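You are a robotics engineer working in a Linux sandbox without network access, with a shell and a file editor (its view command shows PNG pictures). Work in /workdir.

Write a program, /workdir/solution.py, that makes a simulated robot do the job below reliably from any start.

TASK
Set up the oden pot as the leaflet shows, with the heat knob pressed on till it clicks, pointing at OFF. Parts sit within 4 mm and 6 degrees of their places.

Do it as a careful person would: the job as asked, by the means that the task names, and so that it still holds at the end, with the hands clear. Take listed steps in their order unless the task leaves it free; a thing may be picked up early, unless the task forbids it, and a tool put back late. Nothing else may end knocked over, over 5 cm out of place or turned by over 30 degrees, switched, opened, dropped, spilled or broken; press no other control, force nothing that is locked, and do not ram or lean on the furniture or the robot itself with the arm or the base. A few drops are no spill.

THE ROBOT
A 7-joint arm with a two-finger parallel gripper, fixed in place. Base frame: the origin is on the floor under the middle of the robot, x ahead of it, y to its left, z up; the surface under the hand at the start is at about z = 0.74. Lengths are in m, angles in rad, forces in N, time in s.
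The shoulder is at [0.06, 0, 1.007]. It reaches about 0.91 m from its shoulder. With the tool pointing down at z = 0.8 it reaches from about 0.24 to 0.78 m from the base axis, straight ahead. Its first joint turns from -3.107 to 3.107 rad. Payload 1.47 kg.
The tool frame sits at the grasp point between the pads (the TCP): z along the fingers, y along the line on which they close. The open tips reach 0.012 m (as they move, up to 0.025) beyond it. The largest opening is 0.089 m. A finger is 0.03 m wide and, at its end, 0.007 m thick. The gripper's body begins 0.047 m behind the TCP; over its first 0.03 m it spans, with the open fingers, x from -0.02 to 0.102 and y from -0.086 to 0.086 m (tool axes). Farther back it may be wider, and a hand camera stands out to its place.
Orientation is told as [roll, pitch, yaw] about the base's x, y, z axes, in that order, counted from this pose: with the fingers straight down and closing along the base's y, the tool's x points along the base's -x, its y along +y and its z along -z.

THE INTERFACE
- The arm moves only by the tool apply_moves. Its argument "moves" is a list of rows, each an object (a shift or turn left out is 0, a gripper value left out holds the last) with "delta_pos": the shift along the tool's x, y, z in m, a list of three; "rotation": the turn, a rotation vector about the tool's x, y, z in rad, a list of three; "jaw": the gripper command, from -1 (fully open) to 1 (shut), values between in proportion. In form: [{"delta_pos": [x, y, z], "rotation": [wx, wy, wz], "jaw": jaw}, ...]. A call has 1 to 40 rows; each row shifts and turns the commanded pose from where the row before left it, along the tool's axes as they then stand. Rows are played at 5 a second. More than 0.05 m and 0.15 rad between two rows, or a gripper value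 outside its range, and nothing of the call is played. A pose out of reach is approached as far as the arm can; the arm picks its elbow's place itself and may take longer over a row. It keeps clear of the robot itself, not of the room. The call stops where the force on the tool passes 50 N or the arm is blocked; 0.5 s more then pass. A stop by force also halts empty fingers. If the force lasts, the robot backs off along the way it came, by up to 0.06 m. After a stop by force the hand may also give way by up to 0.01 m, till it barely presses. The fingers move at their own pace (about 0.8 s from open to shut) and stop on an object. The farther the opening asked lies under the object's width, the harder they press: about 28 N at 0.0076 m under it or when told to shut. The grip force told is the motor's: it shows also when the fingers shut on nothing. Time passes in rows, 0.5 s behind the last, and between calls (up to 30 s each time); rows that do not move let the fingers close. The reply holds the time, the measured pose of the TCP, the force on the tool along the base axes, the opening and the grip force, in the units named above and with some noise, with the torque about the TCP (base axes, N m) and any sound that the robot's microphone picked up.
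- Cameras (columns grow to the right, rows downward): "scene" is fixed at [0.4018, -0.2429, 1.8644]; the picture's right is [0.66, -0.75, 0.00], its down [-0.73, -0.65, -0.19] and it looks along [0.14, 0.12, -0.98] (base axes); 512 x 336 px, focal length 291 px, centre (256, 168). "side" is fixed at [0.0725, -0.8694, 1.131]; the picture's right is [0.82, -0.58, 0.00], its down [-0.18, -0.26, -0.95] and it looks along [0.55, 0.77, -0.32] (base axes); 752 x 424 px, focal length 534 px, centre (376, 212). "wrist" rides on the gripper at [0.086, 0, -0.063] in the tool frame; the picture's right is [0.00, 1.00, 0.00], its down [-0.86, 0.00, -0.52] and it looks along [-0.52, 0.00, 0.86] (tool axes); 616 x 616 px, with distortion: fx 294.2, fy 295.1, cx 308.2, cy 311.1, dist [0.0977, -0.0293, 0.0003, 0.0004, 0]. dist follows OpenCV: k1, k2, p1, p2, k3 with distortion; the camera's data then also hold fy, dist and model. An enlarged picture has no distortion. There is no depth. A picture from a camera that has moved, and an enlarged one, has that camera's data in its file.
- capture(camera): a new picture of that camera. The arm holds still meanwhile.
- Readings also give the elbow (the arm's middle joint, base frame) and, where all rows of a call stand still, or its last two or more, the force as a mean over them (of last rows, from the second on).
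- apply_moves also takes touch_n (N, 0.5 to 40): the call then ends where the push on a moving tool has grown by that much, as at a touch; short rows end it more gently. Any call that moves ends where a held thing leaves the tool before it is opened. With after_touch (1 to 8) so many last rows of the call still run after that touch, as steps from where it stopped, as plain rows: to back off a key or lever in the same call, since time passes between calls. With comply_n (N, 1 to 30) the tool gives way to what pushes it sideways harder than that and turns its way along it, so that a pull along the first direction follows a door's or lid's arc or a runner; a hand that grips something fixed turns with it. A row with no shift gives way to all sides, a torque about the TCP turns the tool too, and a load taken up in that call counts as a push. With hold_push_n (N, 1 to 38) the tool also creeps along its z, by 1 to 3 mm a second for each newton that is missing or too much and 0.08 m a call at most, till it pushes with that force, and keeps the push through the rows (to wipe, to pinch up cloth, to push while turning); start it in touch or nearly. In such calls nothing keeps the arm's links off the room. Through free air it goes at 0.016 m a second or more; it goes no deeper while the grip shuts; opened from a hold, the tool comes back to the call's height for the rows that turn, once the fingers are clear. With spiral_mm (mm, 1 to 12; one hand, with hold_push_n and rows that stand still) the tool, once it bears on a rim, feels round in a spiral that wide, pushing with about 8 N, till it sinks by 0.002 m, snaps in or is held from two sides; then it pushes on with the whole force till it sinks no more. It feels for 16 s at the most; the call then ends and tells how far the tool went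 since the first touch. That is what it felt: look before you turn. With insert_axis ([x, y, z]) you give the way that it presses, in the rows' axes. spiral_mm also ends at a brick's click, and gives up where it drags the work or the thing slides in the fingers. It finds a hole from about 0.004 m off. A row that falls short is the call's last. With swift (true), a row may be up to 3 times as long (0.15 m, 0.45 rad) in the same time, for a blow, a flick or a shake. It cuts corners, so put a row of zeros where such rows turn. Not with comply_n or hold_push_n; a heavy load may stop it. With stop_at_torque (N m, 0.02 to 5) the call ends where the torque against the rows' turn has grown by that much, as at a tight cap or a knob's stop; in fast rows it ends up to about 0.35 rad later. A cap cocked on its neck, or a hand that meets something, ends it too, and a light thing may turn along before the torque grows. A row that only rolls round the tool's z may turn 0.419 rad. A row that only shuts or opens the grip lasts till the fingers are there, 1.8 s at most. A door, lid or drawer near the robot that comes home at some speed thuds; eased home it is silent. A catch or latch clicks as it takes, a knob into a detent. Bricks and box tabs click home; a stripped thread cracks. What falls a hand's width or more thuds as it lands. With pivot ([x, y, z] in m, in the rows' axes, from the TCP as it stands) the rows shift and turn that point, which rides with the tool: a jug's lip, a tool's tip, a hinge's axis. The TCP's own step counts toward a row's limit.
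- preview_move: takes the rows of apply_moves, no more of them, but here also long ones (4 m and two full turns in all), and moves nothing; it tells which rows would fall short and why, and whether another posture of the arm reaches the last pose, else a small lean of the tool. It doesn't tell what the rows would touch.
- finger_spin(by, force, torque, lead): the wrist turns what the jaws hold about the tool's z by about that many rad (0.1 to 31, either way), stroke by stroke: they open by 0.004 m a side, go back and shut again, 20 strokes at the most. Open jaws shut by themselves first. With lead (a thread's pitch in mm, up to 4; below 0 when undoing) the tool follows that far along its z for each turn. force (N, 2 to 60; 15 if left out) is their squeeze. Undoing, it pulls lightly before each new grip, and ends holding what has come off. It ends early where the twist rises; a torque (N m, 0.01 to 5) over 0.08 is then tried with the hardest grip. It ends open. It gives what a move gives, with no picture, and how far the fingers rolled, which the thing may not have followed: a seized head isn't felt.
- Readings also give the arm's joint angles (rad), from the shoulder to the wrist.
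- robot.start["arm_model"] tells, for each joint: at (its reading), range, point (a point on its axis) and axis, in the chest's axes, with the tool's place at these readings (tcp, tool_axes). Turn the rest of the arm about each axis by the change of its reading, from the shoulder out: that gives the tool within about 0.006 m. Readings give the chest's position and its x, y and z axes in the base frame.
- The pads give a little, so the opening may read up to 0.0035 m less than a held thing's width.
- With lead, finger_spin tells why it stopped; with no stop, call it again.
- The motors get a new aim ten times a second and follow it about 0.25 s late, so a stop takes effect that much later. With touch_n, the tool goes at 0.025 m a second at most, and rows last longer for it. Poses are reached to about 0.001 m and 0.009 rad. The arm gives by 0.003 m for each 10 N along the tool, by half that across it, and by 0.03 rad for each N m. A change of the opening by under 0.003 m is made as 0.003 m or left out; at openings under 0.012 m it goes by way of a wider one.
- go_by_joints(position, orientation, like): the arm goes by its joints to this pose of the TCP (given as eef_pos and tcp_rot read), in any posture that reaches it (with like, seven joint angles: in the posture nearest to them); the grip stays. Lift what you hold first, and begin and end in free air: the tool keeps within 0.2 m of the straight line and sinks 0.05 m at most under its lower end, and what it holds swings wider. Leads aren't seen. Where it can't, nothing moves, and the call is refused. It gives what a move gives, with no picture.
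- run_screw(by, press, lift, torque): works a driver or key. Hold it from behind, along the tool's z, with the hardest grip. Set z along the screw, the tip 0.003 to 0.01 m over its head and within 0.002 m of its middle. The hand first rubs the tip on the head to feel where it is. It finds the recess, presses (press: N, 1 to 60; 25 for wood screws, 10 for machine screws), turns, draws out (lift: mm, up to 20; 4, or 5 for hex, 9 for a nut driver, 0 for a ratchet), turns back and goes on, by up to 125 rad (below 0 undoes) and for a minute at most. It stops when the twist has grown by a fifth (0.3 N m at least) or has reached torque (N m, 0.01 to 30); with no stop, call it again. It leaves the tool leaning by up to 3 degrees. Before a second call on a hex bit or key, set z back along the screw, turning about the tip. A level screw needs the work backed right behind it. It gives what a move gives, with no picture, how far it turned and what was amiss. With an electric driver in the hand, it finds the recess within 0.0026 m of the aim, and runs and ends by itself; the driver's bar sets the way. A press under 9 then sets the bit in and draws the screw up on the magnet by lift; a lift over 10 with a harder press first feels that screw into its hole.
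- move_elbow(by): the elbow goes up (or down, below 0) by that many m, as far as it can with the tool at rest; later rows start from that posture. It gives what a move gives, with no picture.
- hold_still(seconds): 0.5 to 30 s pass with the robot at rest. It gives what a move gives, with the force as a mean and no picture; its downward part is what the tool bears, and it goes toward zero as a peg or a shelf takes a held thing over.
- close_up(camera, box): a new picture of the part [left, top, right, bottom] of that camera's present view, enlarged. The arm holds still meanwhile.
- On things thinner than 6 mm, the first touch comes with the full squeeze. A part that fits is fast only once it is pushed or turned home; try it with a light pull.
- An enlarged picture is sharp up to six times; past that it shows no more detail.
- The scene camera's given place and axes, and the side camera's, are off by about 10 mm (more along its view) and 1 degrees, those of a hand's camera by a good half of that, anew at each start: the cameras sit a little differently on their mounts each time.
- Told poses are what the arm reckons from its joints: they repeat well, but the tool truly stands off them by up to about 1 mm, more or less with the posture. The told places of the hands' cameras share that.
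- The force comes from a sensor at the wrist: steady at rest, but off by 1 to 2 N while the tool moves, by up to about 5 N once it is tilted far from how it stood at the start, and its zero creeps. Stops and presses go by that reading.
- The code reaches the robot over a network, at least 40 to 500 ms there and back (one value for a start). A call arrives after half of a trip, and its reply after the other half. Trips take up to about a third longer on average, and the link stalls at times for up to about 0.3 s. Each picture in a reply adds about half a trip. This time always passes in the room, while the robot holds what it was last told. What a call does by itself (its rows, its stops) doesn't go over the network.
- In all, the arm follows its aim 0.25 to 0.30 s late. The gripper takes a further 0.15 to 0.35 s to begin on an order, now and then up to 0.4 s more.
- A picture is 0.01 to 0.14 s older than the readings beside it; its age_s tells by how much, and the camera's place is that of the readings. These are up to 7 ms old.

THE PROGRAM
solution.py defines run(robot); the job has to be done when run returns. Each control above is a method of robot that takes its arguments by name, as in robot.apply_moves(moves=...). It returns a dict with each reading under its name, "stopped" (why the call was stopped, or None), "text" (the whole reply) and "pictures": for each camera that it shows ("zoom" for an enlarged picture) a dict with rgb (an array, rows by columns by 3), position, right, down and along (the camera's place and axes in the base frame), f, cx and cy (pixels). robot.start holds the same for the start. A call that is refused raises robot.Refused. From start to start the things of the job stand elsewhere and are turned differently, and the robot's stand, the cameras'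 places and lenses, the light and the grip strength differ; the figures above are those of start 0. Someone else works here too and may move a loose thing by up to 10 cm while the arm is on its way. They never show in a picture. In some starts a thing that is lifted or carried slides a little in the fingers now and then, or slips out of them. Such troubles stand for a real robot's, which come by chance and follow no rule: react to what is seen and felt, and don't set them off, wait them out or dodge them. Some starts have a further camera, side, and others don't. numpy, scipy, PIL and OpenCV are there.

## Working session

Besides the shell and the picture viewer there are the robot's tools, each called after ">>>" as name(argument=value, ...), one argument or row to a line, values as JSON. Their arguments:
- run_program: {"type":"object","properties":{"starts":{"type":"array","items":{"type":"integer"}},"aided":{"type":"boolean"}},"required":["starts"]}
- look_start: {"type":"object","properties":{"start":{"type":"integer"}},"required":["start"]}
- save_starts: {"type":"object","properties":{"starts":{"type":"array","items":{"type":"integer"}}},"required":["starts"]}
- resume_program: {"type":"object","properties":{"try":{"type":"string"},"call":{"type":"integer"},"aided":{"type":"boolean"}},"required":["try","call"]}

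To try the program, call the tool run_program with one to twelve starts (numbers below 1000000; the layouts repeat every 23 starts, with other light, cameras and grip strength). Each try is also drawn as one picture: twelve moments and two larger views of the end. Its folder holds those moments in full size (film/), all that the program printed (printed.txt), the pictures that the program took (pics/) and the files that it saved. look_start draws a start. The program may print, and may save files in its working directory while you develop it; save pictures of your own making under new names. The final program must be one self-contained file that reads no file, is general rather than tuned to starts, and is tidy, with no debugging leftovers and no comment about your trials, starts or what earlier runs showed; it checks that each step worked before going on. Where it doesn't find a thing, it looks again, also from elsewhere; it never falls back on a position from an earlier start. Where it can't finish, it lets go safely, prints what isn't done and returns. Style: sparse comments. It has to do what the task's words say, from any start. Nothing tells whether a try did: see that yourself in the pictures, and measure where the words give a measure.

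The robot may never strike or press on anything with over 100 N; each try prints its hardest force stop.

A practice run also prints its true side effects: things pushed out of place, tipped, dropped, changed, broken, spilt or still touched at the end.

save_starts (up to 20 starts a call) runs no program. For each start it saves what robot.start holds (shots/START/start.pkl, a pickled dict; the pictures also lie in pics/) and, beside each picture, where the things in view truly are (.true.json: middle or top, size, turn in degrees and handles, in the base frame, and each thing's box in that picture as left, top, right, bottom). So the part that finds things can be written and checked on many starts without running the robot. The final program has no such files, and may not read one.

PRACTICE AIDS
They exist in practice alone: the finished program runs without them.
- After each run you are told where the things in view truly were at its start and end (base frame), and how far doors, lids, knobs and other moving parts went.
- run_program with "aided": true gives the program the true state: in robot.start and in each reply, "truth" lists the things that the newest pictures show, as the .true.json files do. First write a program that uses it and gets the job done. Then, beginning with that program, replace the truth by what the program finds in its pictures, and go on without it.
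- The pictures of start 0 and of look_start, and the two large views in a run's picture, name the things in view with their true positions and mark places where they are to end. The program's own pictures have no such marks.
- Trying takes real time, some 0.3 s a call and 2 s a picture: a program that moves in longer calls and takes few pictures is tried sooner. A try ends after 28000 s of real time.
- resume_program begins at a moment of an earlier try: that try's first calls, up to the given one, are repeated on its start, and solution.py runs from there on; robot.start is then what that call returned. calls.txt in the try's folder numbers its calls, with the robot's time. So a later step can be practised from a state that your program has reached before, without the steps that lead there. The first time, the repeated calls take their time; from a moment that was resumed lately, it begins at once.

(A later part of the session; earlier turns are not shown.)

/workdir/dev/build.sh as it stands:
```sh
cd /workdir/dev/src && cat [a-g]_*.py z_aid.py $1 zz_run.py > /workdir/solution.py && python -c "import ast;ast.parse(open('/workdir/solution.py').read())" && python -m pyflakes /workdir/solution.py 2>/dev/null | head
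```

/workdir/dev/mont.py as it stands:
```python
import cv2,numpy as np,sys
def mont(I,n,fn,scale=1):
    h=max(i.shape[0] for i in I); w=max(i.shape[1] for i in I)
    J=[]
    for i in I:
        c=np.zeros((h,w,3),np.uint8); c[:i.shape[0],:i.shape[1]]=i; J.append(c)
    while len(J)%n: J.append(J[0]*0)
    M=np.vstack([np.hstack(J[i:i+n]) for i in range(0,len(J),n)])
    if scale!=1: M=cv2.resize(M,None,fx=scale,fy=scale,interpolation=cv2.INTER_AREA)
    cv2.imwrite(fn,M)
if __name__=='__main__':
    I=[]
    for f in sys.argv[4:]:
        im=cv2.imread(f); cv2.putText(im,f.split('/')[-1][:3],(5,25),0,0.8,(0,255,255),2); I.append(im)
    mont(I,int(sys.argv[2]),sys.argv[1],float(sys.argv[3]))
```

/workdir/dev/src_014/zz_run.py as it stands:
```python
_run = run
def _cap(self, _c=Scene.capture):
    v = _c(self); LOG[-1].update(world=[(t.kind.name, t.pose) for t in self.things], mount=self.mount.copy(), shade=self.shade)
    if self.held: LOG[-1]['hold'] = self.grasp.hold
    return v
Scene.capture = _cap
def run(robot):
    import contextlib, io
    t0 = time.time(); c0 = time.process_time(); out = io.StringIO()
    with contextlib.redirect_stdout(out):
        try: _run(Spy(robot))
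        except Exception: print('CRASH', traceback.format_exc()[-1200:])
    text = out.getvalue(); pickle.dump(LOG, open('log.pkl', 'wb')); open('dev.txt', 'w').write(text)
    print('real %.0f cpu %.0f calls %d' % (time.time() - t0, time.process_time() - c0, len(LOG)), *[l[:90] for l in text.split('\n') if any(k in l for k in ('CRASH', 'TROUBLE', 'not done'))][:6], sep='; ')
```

```bash
cd /workdir/dev && sed -n 341,664p src/g_job.py; cat src/z_aid.py src/zz_run.py src/x_drops.py
```

```text
    def misfit(self, thing):
        return inverse(self.nearest_place(thing, thing.pose)) @ thing.pose

    def in_place(self, thing, height=0.001):
        error, guided = self.misfit(thing), thing.kind not in (BASKET, PIERCED, PLAIN)
        note('error %s %.1f' % (error[:3, 3] / MM, np.degrees(yaw_of(error))), thing, None)
        return (np.linalg.norm(error[:2, 3]) < (0.0035 if guided else 0.0022) and abs(error[2, 3]) < height
                and tilt_of(error) < 0.08 and abs(yaw_of(error)) < (0.3 if thing is self.knob else 0.06))

    def sits(self, thing):
        """Looks at the pot and tells whether the thing is in its place."""
        kind, views = thing.kind, self.look_at(self.heater, self.square_heading(self.heater))
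        self.follow_pot(views)
        place = self.nearest_place(thing, thing.pose)
        views, others = [views[0], self.enlarge(views[0], Thing(kind, place))], self.around(thing)
        if kind is WARMER:
            self.refit(self.pierced, views[:1])
        level, quality = fit(kind, place, views, others, (place, LEVEL / 4))
        free = fit(kind, level, views, others, (level @ kind.middle, FREE / 4))
        note('check free %.2f' % free[1], thing, Match(0, quality, level))
        if quality > max(0.5, free[1] - 0.1):
            thing.pose = level
            if self.in_place(thing):
                return True
        self.follow_pot(self.locate(thing)[::2])
        return self.in_place(thing, 0.003)

    def perches(self, kind):
        """Poses in which a divider lies across a corner of the pan, with an edge free to be taken by its faces."""
        poses = []
        for x, y, twist, shift, roll, end in product((1, -1), (1, -1), (0, 0.3, -0.3), (15, -15), (1, -1), (0, PI)):
            corner = self.pan.pose @ upright(0.11 * x, 0.08 * y, 0.0715, np.arctan2(y, x))
            middle = corner @ upright(-0.032, shift * MM, 0, PI / 2 + twist + end)
            poses.append(middle @ inverse(kind.middle) @ kind.rolled(roll * PI / 2))
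        return poses

    def free_places(self, thing, planner):
        """Where a grasp could set a thing down, so that it is easier to take from there."""
        kind, relief = thing.kind, Relief(self.around(thing), thing.kind.radius + 0.03)
        spots = [from_polar([radius, azimuth, TABLE, 0, 0, 0])[:3, 3]
                 for radius in np.arange(0.36, 0.66, 0.03) for azimuth in np.arange(-1.0, 1.0, 0.06)]
        spots = [spot for spot in spots if relief.gap(spot[None]) > -0.001 and self.inset(spot) > kind.radius + 0.03]
        spots.sort(key=lambda spot: np.linalg.norm(spot - thing.pose[:3, 3]))
        spots, inverted = spots[:15] + spots[15::4], kind is KNOB and tilt_of(thing.pose) > 2.2
        poses = [upright(*spot, yaw) for spot in spots for yaw in np.arange(16) * PI / 8]
        perches = self.perches(kind) if kind in (LONG, SHORT) else []
        goals, verdicts = variants(kind, self.place_of(thing)), {}

        def easy(number, place):
            if number not in verdicts:
                limit = 3.5 if number >= len(poses) else 1.0
                verdicts[number] = inverted or planner.transfer(Thing(kind, place), lambda _: goals, limit=limit)[0]
            return verdicts[number]

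        def places(grasp):
            options = np.array(poses + perches).reshape(-1, 4, 4)
            if inverted:
                axis = grasp.hold[1, :3]
                lying = frame((0, 0, kind.radius), turn(axis * np.sign(np.cross(axis, UP) @ grasp.hold[2, :3]) * -PI / 2))
                options = options @ lying @ inverse(kind.middle)
            tools = options @ inverse(grasp.hold)
            costs = 4 * np.linalg.norm(tools[:, :3, 3] - grasp.tool[:3, 3], axis=1) - (tools[:, :3, :3] * grasp.tool[:3, :3]).sum((1, 2)) / 4
            for number in np.argsort(costs):
                if verdicts.get(number, True) and planner.strain(tools[number], grasp.grip) is not None and easy(number, options[number]):
                    return [options[number]]
            return []
        return places

    # ---- handling

    def plan(self, thing):
        """A grasp, and a place to set the thing down at if it cannot go straight to its own."""
        planner = Planner(self.arm, self.around(thing) + self.fences)
        if not thing.kind.round or tilt_of(thing.pose) < 0.2:
            goals = variants(thing.kind, self.place_of(thing))
            grasp, place = planner.transfer(thing, lambda _: goals)
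            if grasp:
                return grasp, place, True
        return *planner.transfer(thing, self.free_places(thing, planner), rough=True), False

    def confirm(self, thing, grasp):
        """A last look before the fingers go down. Gives the tool pose for the thing as it now stands."""
        views, others, kind = [self.capture()], self.around(thing), thing.kind
        freedom = (upright(*grasp.tool[:3, 3]), np.array([0.0015, 0.0015, 0.0003, 0.003, 0.003, 0.02]))
        pose, quality = fit(kind, thing.pose, views, others, freedom)
        note('confirm', thing, Match(0, quality, pose))
        if quality < 0.72 and tilt_of(pose) < 0.01:
            rival = match(kind, scatter(kind, thing.pose, 0.104, 0.008), views, others, self.shade, count=12)
            note('rival', thing, rival)
            if rival.quality > quality + 0.1 and np.linalg.norm(rival.pose[:3, 3] - pose[:3, 3]) > 0.002:
                thing.pose = rival.pose
                raise Trouble('it has been moved')
        if quality < 0.3:
            raise Trouble('it is no longer there')
        tool, thing.pose = pose @ inverse(thing.pose) @ grasp.tool, pose
        return frame(tool[:3, 3], about_z(wrap(yaw_of(tool @ inverse(grasp.tool))) * bool(kind.period)) @ grasp.tool[:3, :3])

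    def take(self, thing, grasp):
        """Closes the fingers on a thing."""
        arm, grip, tool, way = self.arm, grasp.grip, grasp.tool, way_out(grasp.tool)
        arm.set_opening(grip.opening * MM)
        top = apply(thing.pose, thing.kind.skin)[:, 2].max()
        tips = apply(tool, np.vstack([solid.corners for solid in finger_solids(arm.width)]))[:, 2].min()
        above = arm.within_reach(shifted(tool, *(way * (top - tips + 0.025 if way is UP else 0.05))))
        self.travel(above)
        if tilt_of(thing.pose) < 0.2:
            tool = self.confirm(thing, grasp)
            above = shifted(above, *(tool - grasp.tool)[:3, 3])
            arm.line(above)
        blocked = arm.line(shifted(tool, *(0.002 * way)), pace=0.01, touch_n=5)
        if not blocked and grip.side % PI:
            # A flat plate is taken with the fingertips just over what it lies on.
            arm.line(shifted(tool, z=-0.006), pace=0.004, touch_n=5)
            tool = frame(arm.pose[:3, 3] + UP * (tip_reach(grip.width * MM) - tip_reach(arm.width) + 0.0005), tool[:3, :3])
        if not blocked:
            arm.settle(tool)
            if abs(arm.set_opening(0) - grip.width * MM) < max(0.002, 0.1 * grip.width * MM):
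                self.held, self.grasp = thing, grasp
                return
        thing.failed_holds.append(grasp.hold)
        arm.set_opening(grip.opening * MM)
        arm.line(above, pace=0.015)
        raise Trouble('the fingers met something on the way' if blocked else 'the fingers did not close on it as they should')

    def pick(self, thing, grasp):
        self.take(thing, grasp)
        way = way_out(grasp.tool) if abs(grasp.tool[2, 1]) < 0.5 else UP
        self.expect(self.arm.line(shifted(self.arm.aim, *(0.015 * way)), pace=0.006))

    def check_hold(self, view):
        """Measures how the thing lies in the fingers, where the camera can tell."""
        thing, tool = self.held, view.tool
        if thing.kind not in (PAN, LONG, SHORT, BASKET):
            freedom, before = (tool @ PAD, np.array([0.002, 0.0005, 0.004, 0.004, 0.05, 0.01])), tool @ self.grasp.hold
            fits = [(*fit(thing.kind, shifted(before, z=-drop), [view], [], freedom, before, (0.003, 0.002, 0.0012, 0.0008, 0.0005)), drop)
                    for drop in (0, 0.003, 0.006, 0.01)]
            pose, quality, _ = max(fits, key=lambda found: found[1] - 3 * found[2])
            note('hold', thing, Match(0, quality, pose))
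            if quality > 0.45:
                thing.pose, self.grasp = pose, self.grasp._replace(hold=inverse(tool) @ pose)

    def over(self, thing, place):
        """The tool pose that holds a thing just clear above a place."""
        lift = 0.016 - Relief(self.around(thing), 0.01).gap(apply(place, thing.kind.skin))
        return shifted(place @ inverse(self.grasp.hold), z=lift)

    def put(self, thing, place):
        """Sets the held thing in its own place; tells whether it went in."""
        for _ in range(3):
            self.travel(self.over(thing, place))
            view = self.capture()
            self.check_hold(view)
            if not self.follow_pot([view]):
                self.find_pot()
                self.travel(self.over(thing, self.nearest_place(thing, place)))
            elif thing.kind is WARMER:
                self.refit(self.pierced, [view])
            place = self.nearest_place(thing, place)
            self.expect(self.arm.settle(self.over(thing, place)))
            if self.seat(thing, place):
                self.let_go()
                return True
        return False

    def put_aside(self, thing, place):
        self.travel(self.over(thing, place))
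        self.check_hold(self.capture())
        self.expect(self.arm.settle(self.over(thing, place)))
        self.lower(place @ inverse(self.grasp.hold))
        self.let_go()

    def lower(self, tool):
        """Lowers the held thing until something bears it; tells how far the tool then is above a pose."""
        arm, rest = self.arm, self.arm.feel()
        for _ in range(8):
            stopped = arm.line(shifted(tool, z=-0.004), pace=0.008, touch_n=3)
            self.expect(None)
            height = arm.pose[2, 3] - tool[2, 3]
            if not stopped or height < 0.0025:
                break
            self.expect(arm.line(shifted(arm.aim, z=-0.0015)))
            force = arm.feel() - rest
            note('lower h %.1f f %s' % (height / MM, force), self.held, None)
            if force[2] > 1.5:
                self.expect(arm.line(shifted(arm.aim, z=0.001)))
                break
        note('lowered h %.1f' % (height / MM), self.held, None)
        return height

    def seat(self, thing, place):
        """Lowers the held thing into a place. Where it catches on an edge, it feels round for the way in."""
        arm, tool = self.arm, place @ inverse(self.grasp.hold)
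        slack = 0.012 if thing.kind in (PAN, LONG, SHORT, BASKET) else 0.0035
        for tries in range(3):
            if self.lower(tool) < slack:
                return True
            if tries < 2:
                arm.play([arm.aim] * 5, hold_push_n=6, spiral_mm=4, insert_axis=(-arm.aim[2, :3]).tolist())
                note('spiral %s %s' % ((arm.pose[:3, 3] - tool[:3, 3]) / MM, arm.reply['text'][:260].replace('\n', ' ')), thing, None)
                self.expect(None)
                arm.aim, tool = frame(arm.pose[:3, 3], tool[:3, :3]), shifted(tool, *(arm.pose - tool)[:2, 3])
                self.expect(arm.line(shifted(arm.aim, z=0.001)))
        return False

    def let_go(self):
        arm = self.arm
        arm.set_opening(max(self.grasp.grip.opening * MM, arm.width))
        self.held = None
        if way_out(arm.aim) is not UP:
            arm.line(shifted(arm.aim, *(0.05 * way_out(arm.aim))), pace=0.012)
        self.withdraw()

    def withdraw(self):
        arm = self.arm
        gap = Relief(self.around(), 0.01).gap(apply(arm.aim, self.hand_points()))
        arm.line(arm.within_reach(shifted(arm.aim, z=max(0.0, 0.012 - gap))), pace=0.015)

    def free_hand(self):
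        """Sets down what the hand holds, and lifts the hand clear."""
        try:
            if self.held:
                planner = Planner(self.arm, self.around(self.held) + self.fences)
                for place in self.free_places(self.held, planner)(self.grasp):
                    self.put_aside(self.held, place)
        except Trouble as trouble:
            print(f'setting down: {trouble}')
        try:
            if self.held:
                self.lower(shifted(self.arm.aim, z=TABLE - self.arm.aim[2, 3]))
                self.let_go()
            self.withdraw()
        except Trouble as trouble:
            print(f'letting go: {trouble}')

    # ---- the knob

    def press_knob(self):
        """Presses the knob home with the shut fingertips, until it clicks."""
        arm = self.arm
        top = apply(self.place_of(self.knob), [0, 0, 0.0195])
        arm.set_opening(0)
        T = frame(top + [0, 0, tip_reach(0)], from_polar(to_polar(arm.aim) * [1, 1, 1, 0, 0, 1])[:3, :3])
        self.travel(shifted(T, z=0.02))
        rest, push = arm.feel(), np.zeros(3)
        arm.line(shifted(T, z=-0.004), pace=0.005, touch_n=4)
        while not self.clicked() and push[2] < 46 and arm.aim[2, 3] > T[2, 3] - 0.025:
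            step = np.r_[np.clip(push[:2] * 1e-4, -0.002, 0.002), -np.clip((47 - push[2]) * 2.5e-4, 0.0007, 0.004)]
            if arm.play([shifted(arm.aim, *step)] * 3):
                break
            push = np.array(arm.reply['force']) - rest
            note('press %s %s' % (push, (arm.pose[:3, 3] - T[:3, 3]) / MM), self.knob, None)
        arm.line(shifted(T, z=0.03), pace=0.008)

    def clicked(self):
        return any(word in sound for sound in self.arm.sounds for word in ('snap', 'click'))

    def turn_knob(self):
        """Turns the knob on its shaft until it points at OFF; tells whether it does."""
        knob = self.knob
        for _ in range(4):
            if abs(yaw_of(self.misfit(knob))) < 0.045:
                return True
            grasp, place, final = self.plan(knob)
            if not final:
                break
            self.take(knob, grasp)
            axis = frame(knob.pose[:3, 3])
            self.arm.line(axis @ frame(R=about_z(-yaw_of(self.misfit(knob)))) @ inverse(axis) @ self.arm.aim, stop_at_torque=0.3)
            self.let_go()
            if not self.sits(knob):
                break
        return False

    def fasten_knob(self):
        for _ in range(2):
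            if self.turn_knob() and not self.clicked():
                self.press_knob()
                if not self.sits(self.knob):
                    return False
        return self.clicked() and abs(yaw_of(self.misfit(self.knob))) < 0.07

    # ---- the steps

    def advance(self, thing):
        """Brings a part one step nearer to its place; tells whether it is there."""
        self.locate(thing)
        if np.linalg.norm(self.misfit(thing)[:3, 3]) > 0.004 or not self.in_place(thing, 0.003):
            grasp, place, final = self.plan(thing)
            if grasp is None:
                raise Stuck('the hand cannot take it where it lies')
            note('%s %s %s -> %s' % ('final' if final else 'fetch', np.array(grasp.grip, float), to_polar(grasp.tool), to_polar(place @ inverse(grasp.hold))), thing, None)
            self.pick(thing, grasp)
            self.arm.sounds.clear()
            if not final:
                self.put_aside(thing, place)
                return False
            if not self.put(thing, place):
                raise Trouble('it does not go in')
            if not self.sits(thing):
                return False
        return thing is not self.knob or self.fasten_knob()

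    def install(self, thing):
        for _ in range(16):
            try:
                if self.advance(thing):
                    thing.placed = True
                    return
            except Trouble as trouble:
                note(f'TROUBLE {trouble}', thing, None)
                self.free_hand()
        raise Stuck('it would not go into its place')


def run(robot):
    job = Job(robot)
    try:
        job.survey()
        for thing in job.parts:
            job.install(thing)
    except (Trouble, Stuck, robot.Refused) as reason:
        job.free_hand()
        print(f'not done ({reason}):', ', '.join(thing.kind.name for thing in job.parts if not thing.placed))
    job.capture()


# ================= dev harness
import pickle, time, traceback
np.set_printoptions(precision=2, suppress=True, linewidth=200)
LOG, TRUTH, TAG, PICS = [], {}, [''], [0]
class Spy:
    def __init__(s, robot):
        s.r, s.start, s.Refused, s.n, s.last = robot, robot.start, robot.Refused, 0, None
    def __getattr__(s, name):
        def call(**k):
            r = getattr(s.r, name)(**k); s.n += 1
            e = {a: b for a, b in r.items() if a not in ('pictures', 'text')}
            e.update(n=s.n, call=name, tag=TAG[0])
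            if r.get('heard') or (r.get('stopped') and 'as much as was asked' not in r['stopped']): print('   !!', s.n, name, r.get('heard'), r.get('stopped'))
            if r.get('pictures'):
                cam, p = list(r['pictures'].items())[0]
                e.update(cam=cam, pic={a: b for a, b in p.items() if a != 'rgb'}, arm=s.last)
                if name == 'capture' and 'truth' in r: TRUTH['now'] = r['truth']
                PICS[0] += 1
            if 'eef_pos' in r: s.last = {a: r[a] for a in ('eef_pos', 'tcp_rot', 'width', 'joint angles')}
            LOG.append(e)
            return r
        return call
def true_poses(kind, truth=None):
    out = []
    for t in truth or TRUTH['now']:
        if t['name'] == kind.name:
            z = t['centre'][2] - t['size'][2] / 2
            foot = .01 * (kind in (LONG, SHORT))
            if abs(z - TABLE - foot) < .002: z = TABLE + foot
            out.append((upright(*t['centre'][:2], z, np.radians(t['yaw'])), t))
    return out
def note(what, thing, found):
    txt = '%d/%d %s: %s' % (len(LOG), PICS[0] - 1, thing.kind.name, what)
    if found is not None and found.pose is not None:
        T = found.pose; txt += ' s%.2f q%.2f' % found[:2]
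        if thing.pose is not None: txt += ' moved %s' % ((T[:3, 3] - thing.pose[:3, 3]) / MM).round(1)
        seen = [t for e in LOG[-12:] if e['call'] == 'capture' for t in e.get('truth', [])] if what.startswith('find') else TRUTH.get('now', [])
        c = true_poses(thing.kind, seen) if seen else []
        if c:
            p, t = min(c, key=lambda c: np.linalg.norm(c[0][:3, 3] - T[:3, 3])); d = (apply(T, [0, 0, thing.kind.height / 2]) - t['centre']) / MM
            dy = np.degrees(wrap(yaw_of(T) - yaw_of(p), thing.kind.period or 1e-6))
            txt += ' err %s y%.1f t%.0f/%d%s' % (d.round(1), dy, np.degrees(tilt_of(T)), t['tilt'], ' <<<' * int(thing.kind is not LEAFLET and (np.abs(d).max() > (8 if what == 'find' else 3) or abs(dy) > 4)))
    if LOG: LOG[-1].setdefault('notes', []).append((what, thing.kind.name, thing.pose, found and tuple(found)))
    print(txt)
_run = globals().get("_run", run)
def _cap(self, _c=Scene.capture):
    v = _c(self); LOG[-1].update(world=[(t.kind.name, t.pose) for t in self.things], mount=self.mount.copy(), shade=self.shade)
    if self.held: LOG[-1]['hold'] = self.grasp.hold
    return v
Scene.capture = _cap
def run(robot):
    import contextlib, io
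    t0 = time.time(); c0 = time.process_time(); out = io.StringIO()
    with contextlib.redirect_stdout(out):
        try: _run(Spy(robot))
        except Exception: print('CRASH', traceback.format_exc()[-1200:])
    text = out.getvalue(); pickle.dump(LOG, open('log.pkl', 'wb')); open('dev.txt', 'w').write(text)
    import resource
    print('real %.0f cpu %.0f calls %d MB %d' % (time.time() - t0, time.process_time() - c0, len(LOG), resource.getrusage(resource.RUSAGE_SELF).ru_maxrss / 1000), *[l[:90] for l in text.split('\n') if any(k in l for k in ('CRASH', 'TROUBLE', 'not done'))][:6], sep='; ')

def drop_on_way(job, goal, row):
    arm = job.arm
    def play(poses, **k):
        batch = [arm.aim] + list(poses[:row + 3]); rows = []
        for i, (a, b) in enumerate(zip(batch, batch[1:])):
            s = inverse(a) @ b; rows.append({'delta_pos': s[:3, 3].tolist(), 'rotation': rotvec(s).tolist()})
            if i == row: rows[-1]['jaw'] = float(1 - (arm.width + .005) / 0.0445)
        arm.read(arm.robot.apply_moves(moves=rows)); arm.aim = arm.pose
        del arm.play
        job.held.pose = arm.pose @ job.grasp.hold; job.held.lose(); job.held = None
        raise Trouble('it slipped out of the fingers')
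    arm.play = play
    job.travel(goal)

def _run(robot):
    job = Job(robot); job.survey(); arm = job.arm
    rnd = np.random.default_rng(int(job.heater.pose[0, 3] * 1e6))
    P = job.parts; far = rnd.random() < .6
    for thing in [P[2]] + [P[3]] * far + [P[5], P[8], P[9], P[0], P[6]]:
        try:
            if thing.pose is None or not job.measure(thing, job.look_at(thing, 0)): continue
            grasp, _ = Planner(arm, job.around(thing)).transfer(thing, lambda g: [g.tool @ g.hold])
            if not grasp: continue
            first = thing.pose
            job.pick(thing, grasp)
            st = to_polar(arm.aim)
            try:
                if thing is P[2] and far:
                    job.travel(from_polar([.5, np.sign(st[1]) * 1.0, .9, 0, 0, st[5]])); drop_on_way(job, shifted(arm.aim, x=.1), 0)
                elif thing.kind in (LONG, SHORT):
                    drop_on_way(job, from_polar([.45, 0, .95, 0, 0, st[5]]), rnd.integers(0, 5))
                else:
                    job.travel(from_polar([min(st[0], .6), st[1], st[2] + .07, 0, -.9 if thing is not P[6] else -.4, 0])); drop_on_way(job, shifted(arm.aim, z=.03), 0)
            except Trouble as t: note(str(t), thing, None)
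            arm.set_opening(.089)
            point = np.r_[thing.last[:2, 3], TABLE + 0.04]
            for heading, side in ((-1.2, 0.3), (0, 0), (1.2, -0.3)):
                job.travel(job.viewpoint(point, 0.3, heading, 0.25, side)); job.capture(); LOG[-1].update(drop=P.index(thing), last=thing.last, first=first)
        except Trouble as t:
            note('TROUBLE %s' % t, thing, None); arm.set_opening(.05); job.held = None; job.withdraw()
```

```bash
cd /workdir/dev && cat t11.py lib.py par.sh; ls /workdir /workdir/runs; df -h /workdir | tail -1
```

```text
from lib import *
import lib
lib.note=note=lambda *a:None
half=int(sys.argv[2]); KN={k.name:k for k in KINDS+[LEAFLET]}
def make(run):
    P=load(run); e=[e for e in P if 'world' in e and e['world'][1][1] is not None and e['world'][3][1] is not None][0]
    r=types.SimpleNamespace(start=pickle.load(open(glob.glob('/workdir/shots/*/start.pkl')[0],'rb')))
    job=Job(r)
    for t,(n,p) in zip(job.things,e['world']): t.pose=p
    job.map_table([view(x,e['mount']) for x in P[:3]])
    return job
def lay(kind,xy,R,job,thing):
    T=frame((*xy,0),R)@inverse(kind.middle); pts=apply(T,np.vstack([s.skin(.004) for s in kind.solids]))
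    return shifted(T,z=-Relief(job.around(thing),0).gap(pts))
def chain(job,thing,name):
    t0=time.time(); out=[]
    for k in range(4):
        g,place,final=job.plan(thing)
        if g is None: out.append('NONE'); break
        a,b=to_polar(g.tool),to_polar(place@inverse(g.hold))
        out.append('%s x%d f%d s%.0f c%.1f lean %.1f->%.1f t%.0f'%('FINAL' if final else 'fetch',g.grip.x,g.grip.floor,np.degrees(g.grip.side),g.cost,np.hypot(*a[3:5]),np.hypot(*b[3:5]),np.degrees(tilt_of(place))))
        if final: break
        thing.pose=place
    print(name,'|'.join(out),'%.0fs'%(time.time()-t0),flush=True)
for run in ['015_start2','015_start5','015_start9','015_start10'][half::2]:
    job=make(run); P=job.parts; print(run)
    k=job.knob; xy=k.pose[:2,3].copy()
    for nm,R in (('knob side',about_z(1)@turn([PI/2,0,0])),('knob side2',about_z(2.5)@turn([PI/2,0,0])),('knob inverted',turn([PI,0,0]))):
        k.pose=lay(KNOB,xy,R,job,k); chain(job,k,nm)
    for t in P[:2]: t.pose=job.place_of(t); t.placed=True
    S=job.stand.pose; L=P[2]
    if sys.argv[1]!='round':
        L.pose=lay(LONG,(.5,.42),about_z(.4)@turn([PI/2,0,0]),job,L); chain(job,L,'long flat')
        L.pose=S@frame((0,.024,.041),turn([np.radians(47),0,0]))@inverse(LONG.middle); chain(job,L,'long lean47')
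        L.pose=S@frame((0,.062,.017),turn([np.radians(-125),0,0]))@inverse(LONG.middle); chain(job,L,'long outward')
        L.pose=S@frame((0,.09,.0015),turn([np.radians(-90),0,0]))@inverse(LONG.middle); chain(job,L,'long flat outward')
        L.pose=job.place_of(L); L.placed=True
        A,B=P[3],P[4]
        B.pose=S@frame((0,-.036,.01),turn([.14,0,0]))
        A.pose=S@frame((0,-.033,.05),turn([np.radians(24),0,0]))@inverse(SHORT.middle); chain(job,A,'short lean24')
        A.pose=S@frame((0,-.02,.043),turn([np.radians(47),0,0]))@inverse(SHORT.middle); chain(job,A,'short lean47')
        A.pose=S@frame((0,.028,.0255),turn([np.radians(-90),0,0]))@inverse(SHORT.middle); chain(job,A,'short flat on stand')
        A.pose=lay(SHORT,(.45,.4),about_z(1.4)@turn([-PI/2,0,0]),job,A); chain(job,A,'short flat')
    for t in P[2:5]: t.pose=job.place_of(t); t.placed=True
    for t in P[5:]:
        if t.kind.sides:
            xy=t.pose[:2,3].copy()
            for yaw in (0.3,2,4):
                t.pose=lay(t.kind,xy,about_z(yaw)@turn([PI/2,0,0]),job,t); chain(job,t,'%s side r%.2f'%(t.kind.name,np.hypot(*xy)))
        t.pose=job.place_of(t); t.placed=True
import pickle,glob,os,sys,types,json,time
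import cv2,numpy as np
sys.path.insert(0,'/workdir/dev')
from mont import mont
SRC=[f for f in sorted(os.listdir('/workdir/dev/src')) if f[0] in 'abcdefg' and f.endswith('.py')]+['z_aid.py']
for f in SRC: exec(compile(open('/workdir/dev/src/'+f).read(),f,'exec'))
def load(run):
    d='/workdir/runs/'+run; L=pickle.load(open(d+'/log.pkl','rb'))
    F=sorted([f for f in glob.glob(d+'/pics/*.png') if not os.path.basename(f).startswith('000')],key=lambda f:int(os.path.basename(f).split('_')[0]))
    P=[e for e in L if 'pic' in e]; F=F[-len(P):]; assert len(P)==len(F),(len(P),len(F))
    last=None
    for i,(e,f) in enumerate(zip(P,F)):
        e['file']=f; e['i']=i
        if e['call']=='capture': last=e
        elif 'truth' in last: e['truth']=last['truth']
        if 'hold' in last: e['hold']=last['hold']
    return P
def tool_of(a): return frame(a['eef_pos'],Rotation.from_euler('xyz',a['tcp_rot']).as_matrix()@np.diag([-1.,1,-1]))
def view(e,mount):
    p=dict(e['pic'],rgb=cv2.imread(e['file'])[:,:,::-1].copy()); return View(p,mount,tool_of(e['arm']),e['arm']['width'])
def im(e,txt=None):
    a=cv2.imread(e['file']); cv2.putText(a,txt or '%d %s'%(e['i'],e['tag']),(5,20),0,.6,(0,255,255),2); return a
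def show(I,n,s=1,f='a'): mont(I,n,f'/workdir/pics/{f}.png',s)
KINDS=[HEATER,STAND,KNOB,PAN,LONG,SHORT,BASKET,PIERCED,PLAIN,WARMER,MUSTARD]
def resting(pose,z=1e-5,tilt=1e-5): return pose,np.array([.02,.02,z,tilt,tilt,.3])
def draw(v,kind,pose,others=(),img=None,col=(0,255,0)):
    img=v.rgb[:,:,::-1].copy() if img is None else img
    for u in v.project(apply(pose,v.shown(kind,pose,others)[:,:3])): cv2.circle(img,(int(u[0]*16),int(u[1]*16)),18,col,-1,cv2.LINE_AA,4)
    return img
def rectify(v,T,x0,x1,z0,z1,res,y=0,ax=(0,2)):
    a,b=np.meshgrid(np.arange(x0,x1,res)+res/2,np.arange(z1,z0,-res)-res/2); X=np.full(a.shape+(3,),float(y)); X[...,ax[0]]=a; X[...,ax[1]]=b
    u=v.project(apply(T,X*MM)).astype(np.float32); im=cv2.remap(v.rgb,u[...,0],u[...,1],cv2.INTER_LINEAR)[:,:,::-1].copy()
    k=10 if res<.6 else 50
    for x in range(int(np.ceil(x0/k))*k,int(x1),k):
        cv2.line(im,(int((x-x0)/res),0),(int((x-x0)/res),6),(0,255,255),1); cv2.putText(im,str(x),(int((x-x0)/res)-8,16),0,.33,(0,255,255),1)
    for z in range(int(np.ceil(z0/k))*k,int(z1),k):
        cv2.line(im,(0,int((z1-z)/res)),(6,int((z1-z)/res)),(0,255,255),1); cv2.putText(im,str(z),(8,int((z1-z)/res)+4),0,.33,(0,255,255),1)
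    return im
export OMP_NUM_THREADS=1; python $1 $2 0 > o0.txt 2>&1 & python $1 $2 1 > o1.txt 2>&1; wait; cat o0.txt o1.txt
/workdir:
dev
pics
runs
shots
solution.py
start0

/workdir/runs:
003_start0
004_start0
005_start21
006_start14
007_start14
008_start14
009_start14
010_start14
011_start14
012_start0
013_start1
013_start11
013_start2
013_start3
013_start4
013_start5
013_start7
013_start8
014_start101
014_start102
014_start104
014_start105
014_start106
014_start107
014_start5
014_start7
015_start10
015_start2
015_start3
015_start5
015_start6
015_start9
016_start10
016_start2
016_start3
016_start5
016_start8
016_start9
/dev/vda        252G  3.1G   79G   4% /
```

```bash
cd /workdir/dev && sh build.sh; wc -l /workdir/solution.py; cat o0.txt o1.txt
```

```text
1690 /workdir/solution.py
015_start2
knob side NONE 0s
knob side2 NONE 1s
knob inverted NONE 2s
long flat fetch x20 f27 s-90 c2.3 lean 0.0->0.0 t90|FINAL x-45 f30 s0 c2.3 lean 1.6->0.0 t0 2s
long lean47 fetch x-96 f30 s0 c3.2 lean 0.8->0.2 t0|FINAL x0 f30 s0 c0.1 lean 0.0->0.0 t0 1s
long outward NONE 1s
long flat outward NONE 2s
short lean24 fetch x0 f49 s0 c2.1 lean 0.4->0.1 t0|FINAL x-42 f30 s0 c0.8 lean 0.0->0.0 t0 1s
short lean47 NONE 1s
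short flat on stand fetch x0 f27 s90 c2.1 lean 0.0->0.0 t90|FINAL x-42 f30 s0 c2.4 lean 1.6->0.1 t0 2s
short flat fetch x0 f27 s90 c2.0 lean 0.0->0.0 t90|FINAL x-42 f30 s0 c2.4 lean 1.6->0.1 t0 1s
tofu basket side r0.68 fetch x0 f8 s0 c2.1 lean 0.4->1.2 t0|FINAL x0 f36 s0 c0.0 lean 0.0->0.0 t0 2s
tofu basket side r0.68 fetch x0 f8 s0 c2.1 lean 0.4->1.2 t0|FINAL x0 f36 s0 c0.0 lean 0.0->0.0 t0 2s
tofu basket side r0.68 fetch x0 f8 s0 c2.3 lean 1.0->0.6 t0|FINAL x0 f36 s0 c0.0 lean 0.0->0.0 t0 3s
sake warmer side r0.61 fetch x0 f101 s0 c1.6 lean 0.3->1.3 t0|FINAL x0 f101 s0 c0.0 lean 0.0->0.0 t0 1s
sake warmer side r0.61 fetch x0 f101 s0 c1.6 lean 0.3->1.3 t0|FINAL x0 f101 s0 c0.0 lean 0.0->0.0 t0 0s
sake warmer side r0.61 fetch x0 f101 s0 c1.6 lean 0.1->1.5 t0|FINAL x0 f101 s0 c0.0 lean 0.0->0.0 t0 0s
mustard pot side r0.70 fetch x0 f15 s0 c1.6 lean 0.4->1.2 t0|FINAL x0 f15 s0 c0.0 lean 0.0->0.0 t0 1s
mustard pot side r0.70 fetch x0 f15 s0 c1.6 lean 0.3->1.3 t0|FINAL x0 f15 s0 c0.0 lean 0.0->0.0 t0 1s
mustard pot side r0.70 fetch x0 f15 s0 c1.6 lean 0.9->0.7 t0|FINAL x0 f15 s0 c0.0 lean 0.0->0.0 t0 1s
015_start9
knob side fetch x0 f4 s0 c1.6 lean 0.5->1.1 t0|FINAL x0 f4 s0 c0.0 lean 0.0->0.0 t0 0s
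knob side2 fetch x0 f4 s0 c1.7 lean 1.0->0.6 t0|FINAL x0 f4 s0 c0.0 lean 0.0->0.0 t0 1s
knob inverted NONE 2s
long flat fetch x0 f27 s-90 c2.0 lean 0.0->0.0 t90|FINAL x-45 f30 s0 c2.9 lean 1.6->0.1 t0 2s
long lean47 fetch x-96 f30 s0 c3.0 lean 0.8->0.0 t0|FINAL x0 f30 s0 c0.0 lean 0.0->0.0 t0 1s
long outward NONE 1s
long flat outward NONE 2s
short lean24 fetch x0 f49 s0 c2.0 lean 0.4->0.1 t0|FINAL x-42 f30 s0 c0.7 lean 0.0->0.0 t0 1s
short lean47 NONE 1s
short flat on stand fetch x0 f27 s90 c2.1 lean 0.0->0.0 t90|FINAL x42 f30 s0 c2.6 lean 1.6->0.3 t0 1s
short flat fetch x0 f27 s90 c2.0 lean 0.0->0.0 t90|FINAL x42 f30 s0 c2.3 lean 1.6->0.0 t0 1s
tofu basket side r0.88 NONE 1s
tofu basket side r0.88 NONE 1s
tofu basket side r0.88 fetch x0 f8 s0 c2.1 lean 1.0->0.6 t0|FINAL x0 f36 s0 c0.0 lean 0.0->0.0 t0 2s
sake warmer side r0.67 fetch x0 f101 s0 c1.6 lean 0.7->0.9 t0|FINAL x0 f101 s0 c0.0 lean 0.0->0.0 t0 1s
sake warmer side r0.67 fetch x0 f101 s0 c1.6 lean 0.0->1.6 t0|FINAL x0 f101 s0 c0.0 lean 0.0->0.0 t0 0s
sake warmer side r0.67 NONE 0s
mustard pot side r0.85 NONE 0s
mustard pot side r0.85 NONE 0s
mustard pot side r0.85 NONE 0s
015_start5
knob side NONE 0s
knob side2 fetch x0 f4 s0 c1.7 lean 0.5->1.1 t0|FINAL x0 f4 s0 c0.0 lean 0.0->0.0 t0 1s
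knob inverted NONE 1s
long flat fetch x0 f27 s-90 c2.0 lean 0.0->0.0 t90|FINAL x-45 f30 s0 c2.3 lean 1.6->0.0 t0 2s
long lean47 fetch x-96 f30 s0 c3.3 lean 0.8->0.2 t0|FINAL x0 f30 s0 c0.0 lean 0.0->0.0 t0 1s
long outward NONE 1s
long flat outward NONE 2s
short lean24 fetch x0 f49 s0 c2.0 lean 0.4->0.1 t0|FINAL x-28 f30 s0 c0.6 lean 0.0->0.0 t0 1s
short lean47 NONE 1s
short flat on stand fetch x0 f27 s90 c2.1 lean 0.0->0.0 t90|FINAL x42 f30 s0 c2.7 lean 1.6->0.4 t0 1s
short flat fetch x0 f27 s90 c2.0 lean 0.0->0.0 t90|FINAL x42 f30 s0 c2.4 lean 1.6->0.1 t0 1s
tofu basket side r0.91 NONE 1s
tofu basket side r0.91 NONE 1s
tofu basket side r0.91 fetch x0 f8 s0 c2.3 lean 1.0->0.6 t0|FINAL x0 f36 s0 c0.0 lean 0.0->0.0 t0 1s
sake warmer side r0.74 fetch x0 f101 s0 c1.7 lean 0.0->1.6 t0|FINAL x0 f101 s0 c0.0 lean 0.0->0.0 t0 0s
sake warmer side r0.74 fetch x0 f101 s0 c2.1 lean 0.0->1.6 t0|FINAL x0 f101 s0 c0.0 lean 0.0->0.0 t0 0s
sake warmer side r0.74 NONE 0s
mustard pot side r0.86 NONE 0s
mustard pot side r0.86 NONE 0s
mustard pot side r0.86 NONE 0s
015_start10
knob side NONE 0s
knob side2 NONE 1s
knob inverted NONE 2s
long flat fetch x0 f27 s-90 c2.0 lean 0.0->0.0 t90|FINAL x45 f30 s0 c2.6 lean 1.6->0.3 t0 2s
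long lean47 fetch x-96 f30 s0 c3.1 lean 0.8->0.1 t0|FINAL x0 f30 s0 c0.0 lean 0.0->0.0 t0 1s
long outward NONE 1s
long flat outward NONE 2s
short lean24 fetch x0 f49 s0 c2.1 lean 0.4->0.1 t0|FINAL x-42 f30 s0 c0.8 lean 0.0->0.0 t0 1s
short lean47 NONE 1s
short flat on stand fetch x0 f27 s90 c2.1 lean 0.0->0.0 t90|FINAL x-42 f30 s0 c2.4 lean 1.6->0.1 t0 1s
short flat fetch x0 f27 s90 c2.0 lean 0.0->0.0 t90|FINAL x42 f30 s0 c2.3 lean 1.6->0.0 t0 1s
tofu basket side r0.65 fetch x0 f8 s0 c2.1 lean 0.3->1.3 t0|FINAL x0 f36 s0 c0.0 lean 0.0->0.0 t0 1s
tofu basket side r0.65 fetch x0 f8 s0 c2.2 lean 0.7->0.9 t0|FINAL x0 f36 s0 c0.0 lean 0.0->0.0 t0 3s
tofu basket side r0.65 fetch x0 f8 s0 c2.2 lean 1.0->0.6 t0|FINAL x0 f36 s0 c0.0 lean 0.0->0.0 t0 3s
sake warmer side r0.75 fetch x0 f101 s0 c1.6 lean 0.1->1.5 t0|FINAL x0 f101 s0 c0.0 lean 0.0->0.0 t0 0s
sake warmer side r0.75 NONE 0s
sake warmer side r0.75 fetch x0 f101 s0 c1.6 lean 0.1->1.5 t0|FINAL x0 f101 s0 c0.0 lean 0.0->0.0 t0 0s
mustard pot side r0.73 NONE 0s
mustard pot side r0.73 NONE 1s
mustard pot side r0.73 NONE 1s
```

>>> run_program(
  starts=[6,11,12,13],
  aided=true,
)

```text
start 6: the program ran to its end; ended at 803 s after 470 calls; force stops 0; side effects: none; picture: runs/017_start6/film.png
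truly, at the start (base frame, m): oden heater middle [0.504, -0.062, 0.781], turned -9.0 degrees; inner pan middle [0.434, 0.267, 0.775], turned -22.0 degrees; long divider middle [0.739, 0.217, 0.778], turned -73.0 degrees; short divider middle [0.67, 0.196, 0.778], turned -73.0 degrees; short divider middle [0.705, 0.206, 0.778], turned -73.0 degrees; tofu basket middle [0.379, -0.504, 0.768], turned 105.0 degrees; pierced lid middle [0.346, -0.298, 0.758], turned 106.0 degrees; plain lid middle [0.605, -0.376, 0.758], turned -35.0 degrees; sake warmer middle [0.772, -0.352, 0.802], turned 97.0 degrees; mustard pot middle [0.594, -0.566, 0.767], turned -82.0 degrees; heat knob middle [0.474, -0.524, 0.75], turned 67.0 degrees; divider stand middle [0.703, 0.206, 0.752], turned -73.0 degrees
truly, at the end (base frame, m): oden heater middle [0.504, -0.062, 0.781], turned -9.0 degrees; inner pan middle [0.473, -0.056, 0.799], turned -9.0 degrees; long divider middle [0.473, -0.056, 0.796], turned 171.0 degrees; short divider middle [0.437, -0.051, 0.796], turned -99.0 degrees; short divider middle [0.509, -0.061, 0.796], turned -98.0 degrees; tofu basket middle [0.54, -0.105, 0.796], turned 172.0 degrees; pierced lid middle [0.418, -0.049, 0.847], turned -9.0 degrees; plain lid middle [0.527, -0.065, 0.847], turned -9.0 degrees; sake warmer middle [0.407, -0.008, 0.83], turned 109.0 degrees; mustard pot middle [0.629, -0.04, 0.837], turned -38.0 degrees; heat knob middle [0.614, -0.125, 0.821], turned -9.0 degrees
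real 625 cpu 90 calls 470 MB 421; 158/41 short divider: TROUBLE it slipped out of the fingers; 302/79 pierced lid: TROUBLE it has been moved

start 11: the program ran to its end; ended at 808 s after 481 calls; force stops 0; side effects: none; picture: runs/017_start11/film.png
truly, at the start (base frame, m): oden heater middle [0.496, -0.081, 0.781], turned -170.0 degrees; inner pan middle [0.475, 0.184, 0.775], turned -17.0 degrees; long divider middle [0.728, 0.191, 0.778], turned -100.0 degrees; short divider middle [0.657, 0.204, 0.778], turned -100.0 degrees; short divider middle [0.692, 0.197, 0.778], turned -100.0 degrees; tofu basket middle [0.756, -0.242, 0.768], turned 16.0 degrees; pierced lid middle [0.501, -0.358, 0.758], turned -29.0 degrees; plain lid middle [0.734, -0.467, 0.758], turned -6.0 degrees; sake warmer middle [0.333, -0.259, 0.802], turned 150.0 degrees; mustard pot middle [0.483, -0.577, 0.767], turned 101.0 degrees; heat knob middle [0.434, -0.507, 0.75], turned 149.0 degrees
truly, at the end (base frame, m): oden heater middle [0.495, -0.082, 0.781], turned -170.0 degrees; inner pan middle [0.527, -0.077, 0.799], turned 9.0 degrees; long divider middle [0.527, -0.076, 0.796], turned -171.0 degrees; short divider middle [0.563, -0.071, 0.796], turned 99.0 degrees; short divider middle [0.492, -0.082, 0.796], turned 99.0 degrees; tofu basket middle [0.451, -0.05, 0.796], turned 9.0 degrees; pierced lid middle [0.583, -0.067, 0.847], turned -171.0 degrees; plain lid middle [0.472, -0.086, 0.847], turned 9.0 degrees; sake warmer middle [0.604, -0.104, 0.83], turned -179.0 degrees; mustard pot middle [0.384, -0.143, 0.837], turned 152.0 degrees; heat knob middle [0.37, -0.057, 0.821], turned -170.0 degrees
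real 694 cpu 75 calls 481 MB 385

start 12: the program ran to its end; ended at 947 s after 632 calls; force stops 0; side effects: none; picture: runs/017_start12/film.png
truly, at the start (base frame, m): oden heater middle [0.474, -0.054, 0.781], turned 26.0 degrees; inner pan middle [0.491, 0.268, 0.775], turned -89.0 degrees; long divider middle [0.75, 0.211, 0.778], turned -113.0 degrees; short divider middle [0.683, 0.239, 0.778], turned -113.0 degrees; short divider middle [0.716, 0.225, 0.778], turned -113.0 degrees; tofu basket middle [0.806, -0.438, 0.768], turned -36.0 degrees; pierced lid middle [0.385, -0.33, 0.758], turned -57.0 degrees; plain lid middle [0.65, -0.348, 0.758], turned -1.0 degrees; sake warmer middle [0.703, -0.115, 0.802], turned -106.0 degrees; mustard pot middle [0.769, -0.261, 0.767], turned 149.0 degrees; heat knob middle [0.474, -0.475, 0.75], turned -150.0 degrees
truly, at the end (base frame, m): oden heater middle [0.449, -0.037, 0.781], turned 36.0 degrees; inner pan middle [0.425, -0.055, 0.799], turned -144.0 degrees; long divider middle [0.426, -0.055, 0.796], turned -144.0 degrees; short divider middle [0.396, -0.077, 0.796], turned 126.0 degrees; short divider middle [0.455, -0.034, 0.796], turned 126.0 degrees; tofu basket middle [0.507, -0.044, 0.796], turned 36.0 degrees; pierced lid middle [0.381, -0.089, 0.847], turned 36.0 degrees; plain lid middle [0.469, -0.023, 0.847], turned 37.0 degrees; sake warmer middle [0.344, -0.067, 0.83], turned -92.0 degrees; mustard pot middle [0.521, 0.067, 0.837], turned -150.0 degrees; heat knob middle [0.572, -0.003, 0.821], turned 36.0 degrees
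real 928 cpu 84 calls 632 MB 385; 306/77 plain lid: TROUBLE it slipped out of the fingers; 578/106 mustard pot: TROUBLE it does not go in

start 13: the program ran to its end; ended at 505 s after 345 calls; force stops 0; side effects: none; picture: runs/017_start13/film.png
truly, at the start (base frame, m): oden heater middle [0.505, -0.01, 0.781], turned -92.0 degrees; inner pan middle [0.477, 0.35, 0.775], turned -141.0 degrees; long divider middle [0.763, 0.177, 0.778], turned -98.0 degrees; short divider middle [0.691, 0.188, 0.778], turned -98.0 degrees; short divider middle [0.727, 0.182, 0.778], turned -98.0 degrees; tofu basket middle [0.551, -0.249, 0.768], turned 127.0 degrees; pierced lid middle [0.353, -0.374, 0.758], turned 143.0 degrees; plain lid middle [0.709, -0.307, 0.758], turned -107.0 degrees; sake warmer middle [0.705, -0.046, 0.802], turned -65.0 degrees; mustard pot middle [0.537, -0.447, 0.767], turned 28.0 degrees; heat knob middle [0.615, -0.52, 0.75], turned 57.0 degrees
truly, at the end (base frame, m): oden heater middle [0.505, -0.01, 0.781], turned -92.0 degrees; inner pan middle [0.507, 0.021, 0.799], turned -91.0 degrees; long divider middle [0.508, 0.021, 0.796], turned -91.0 degrees; short divider middle [0.507, -0.015, 0.796], turned 179.0 degrees; short divider middle [0.508, 0.057, 0.796], turned 179.0 degrees; tofu basket middle [0.467, -0.052, 0.796], turned 89.0 degrees; pierced lid middle [0.508, 0.077, 0.847], turned -91.0 degrees; plain lid middle [0.507, -0.035, 0.847], turned -91.0 degrees; sake warmer middle [0.548, 0.093, 0.83], turned -63.0 degrees; mustard pot middle [0.544, -0.131, 0.837], turned -9.0 degrees; heat knob middle [0.457, -0.127, 0.821], turned -90.0 degrees; divider stand middle [0.726, 0.182, 0.752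], turned -99.0 degrees
real 428 cpu 60 calls 345 MB 387
```

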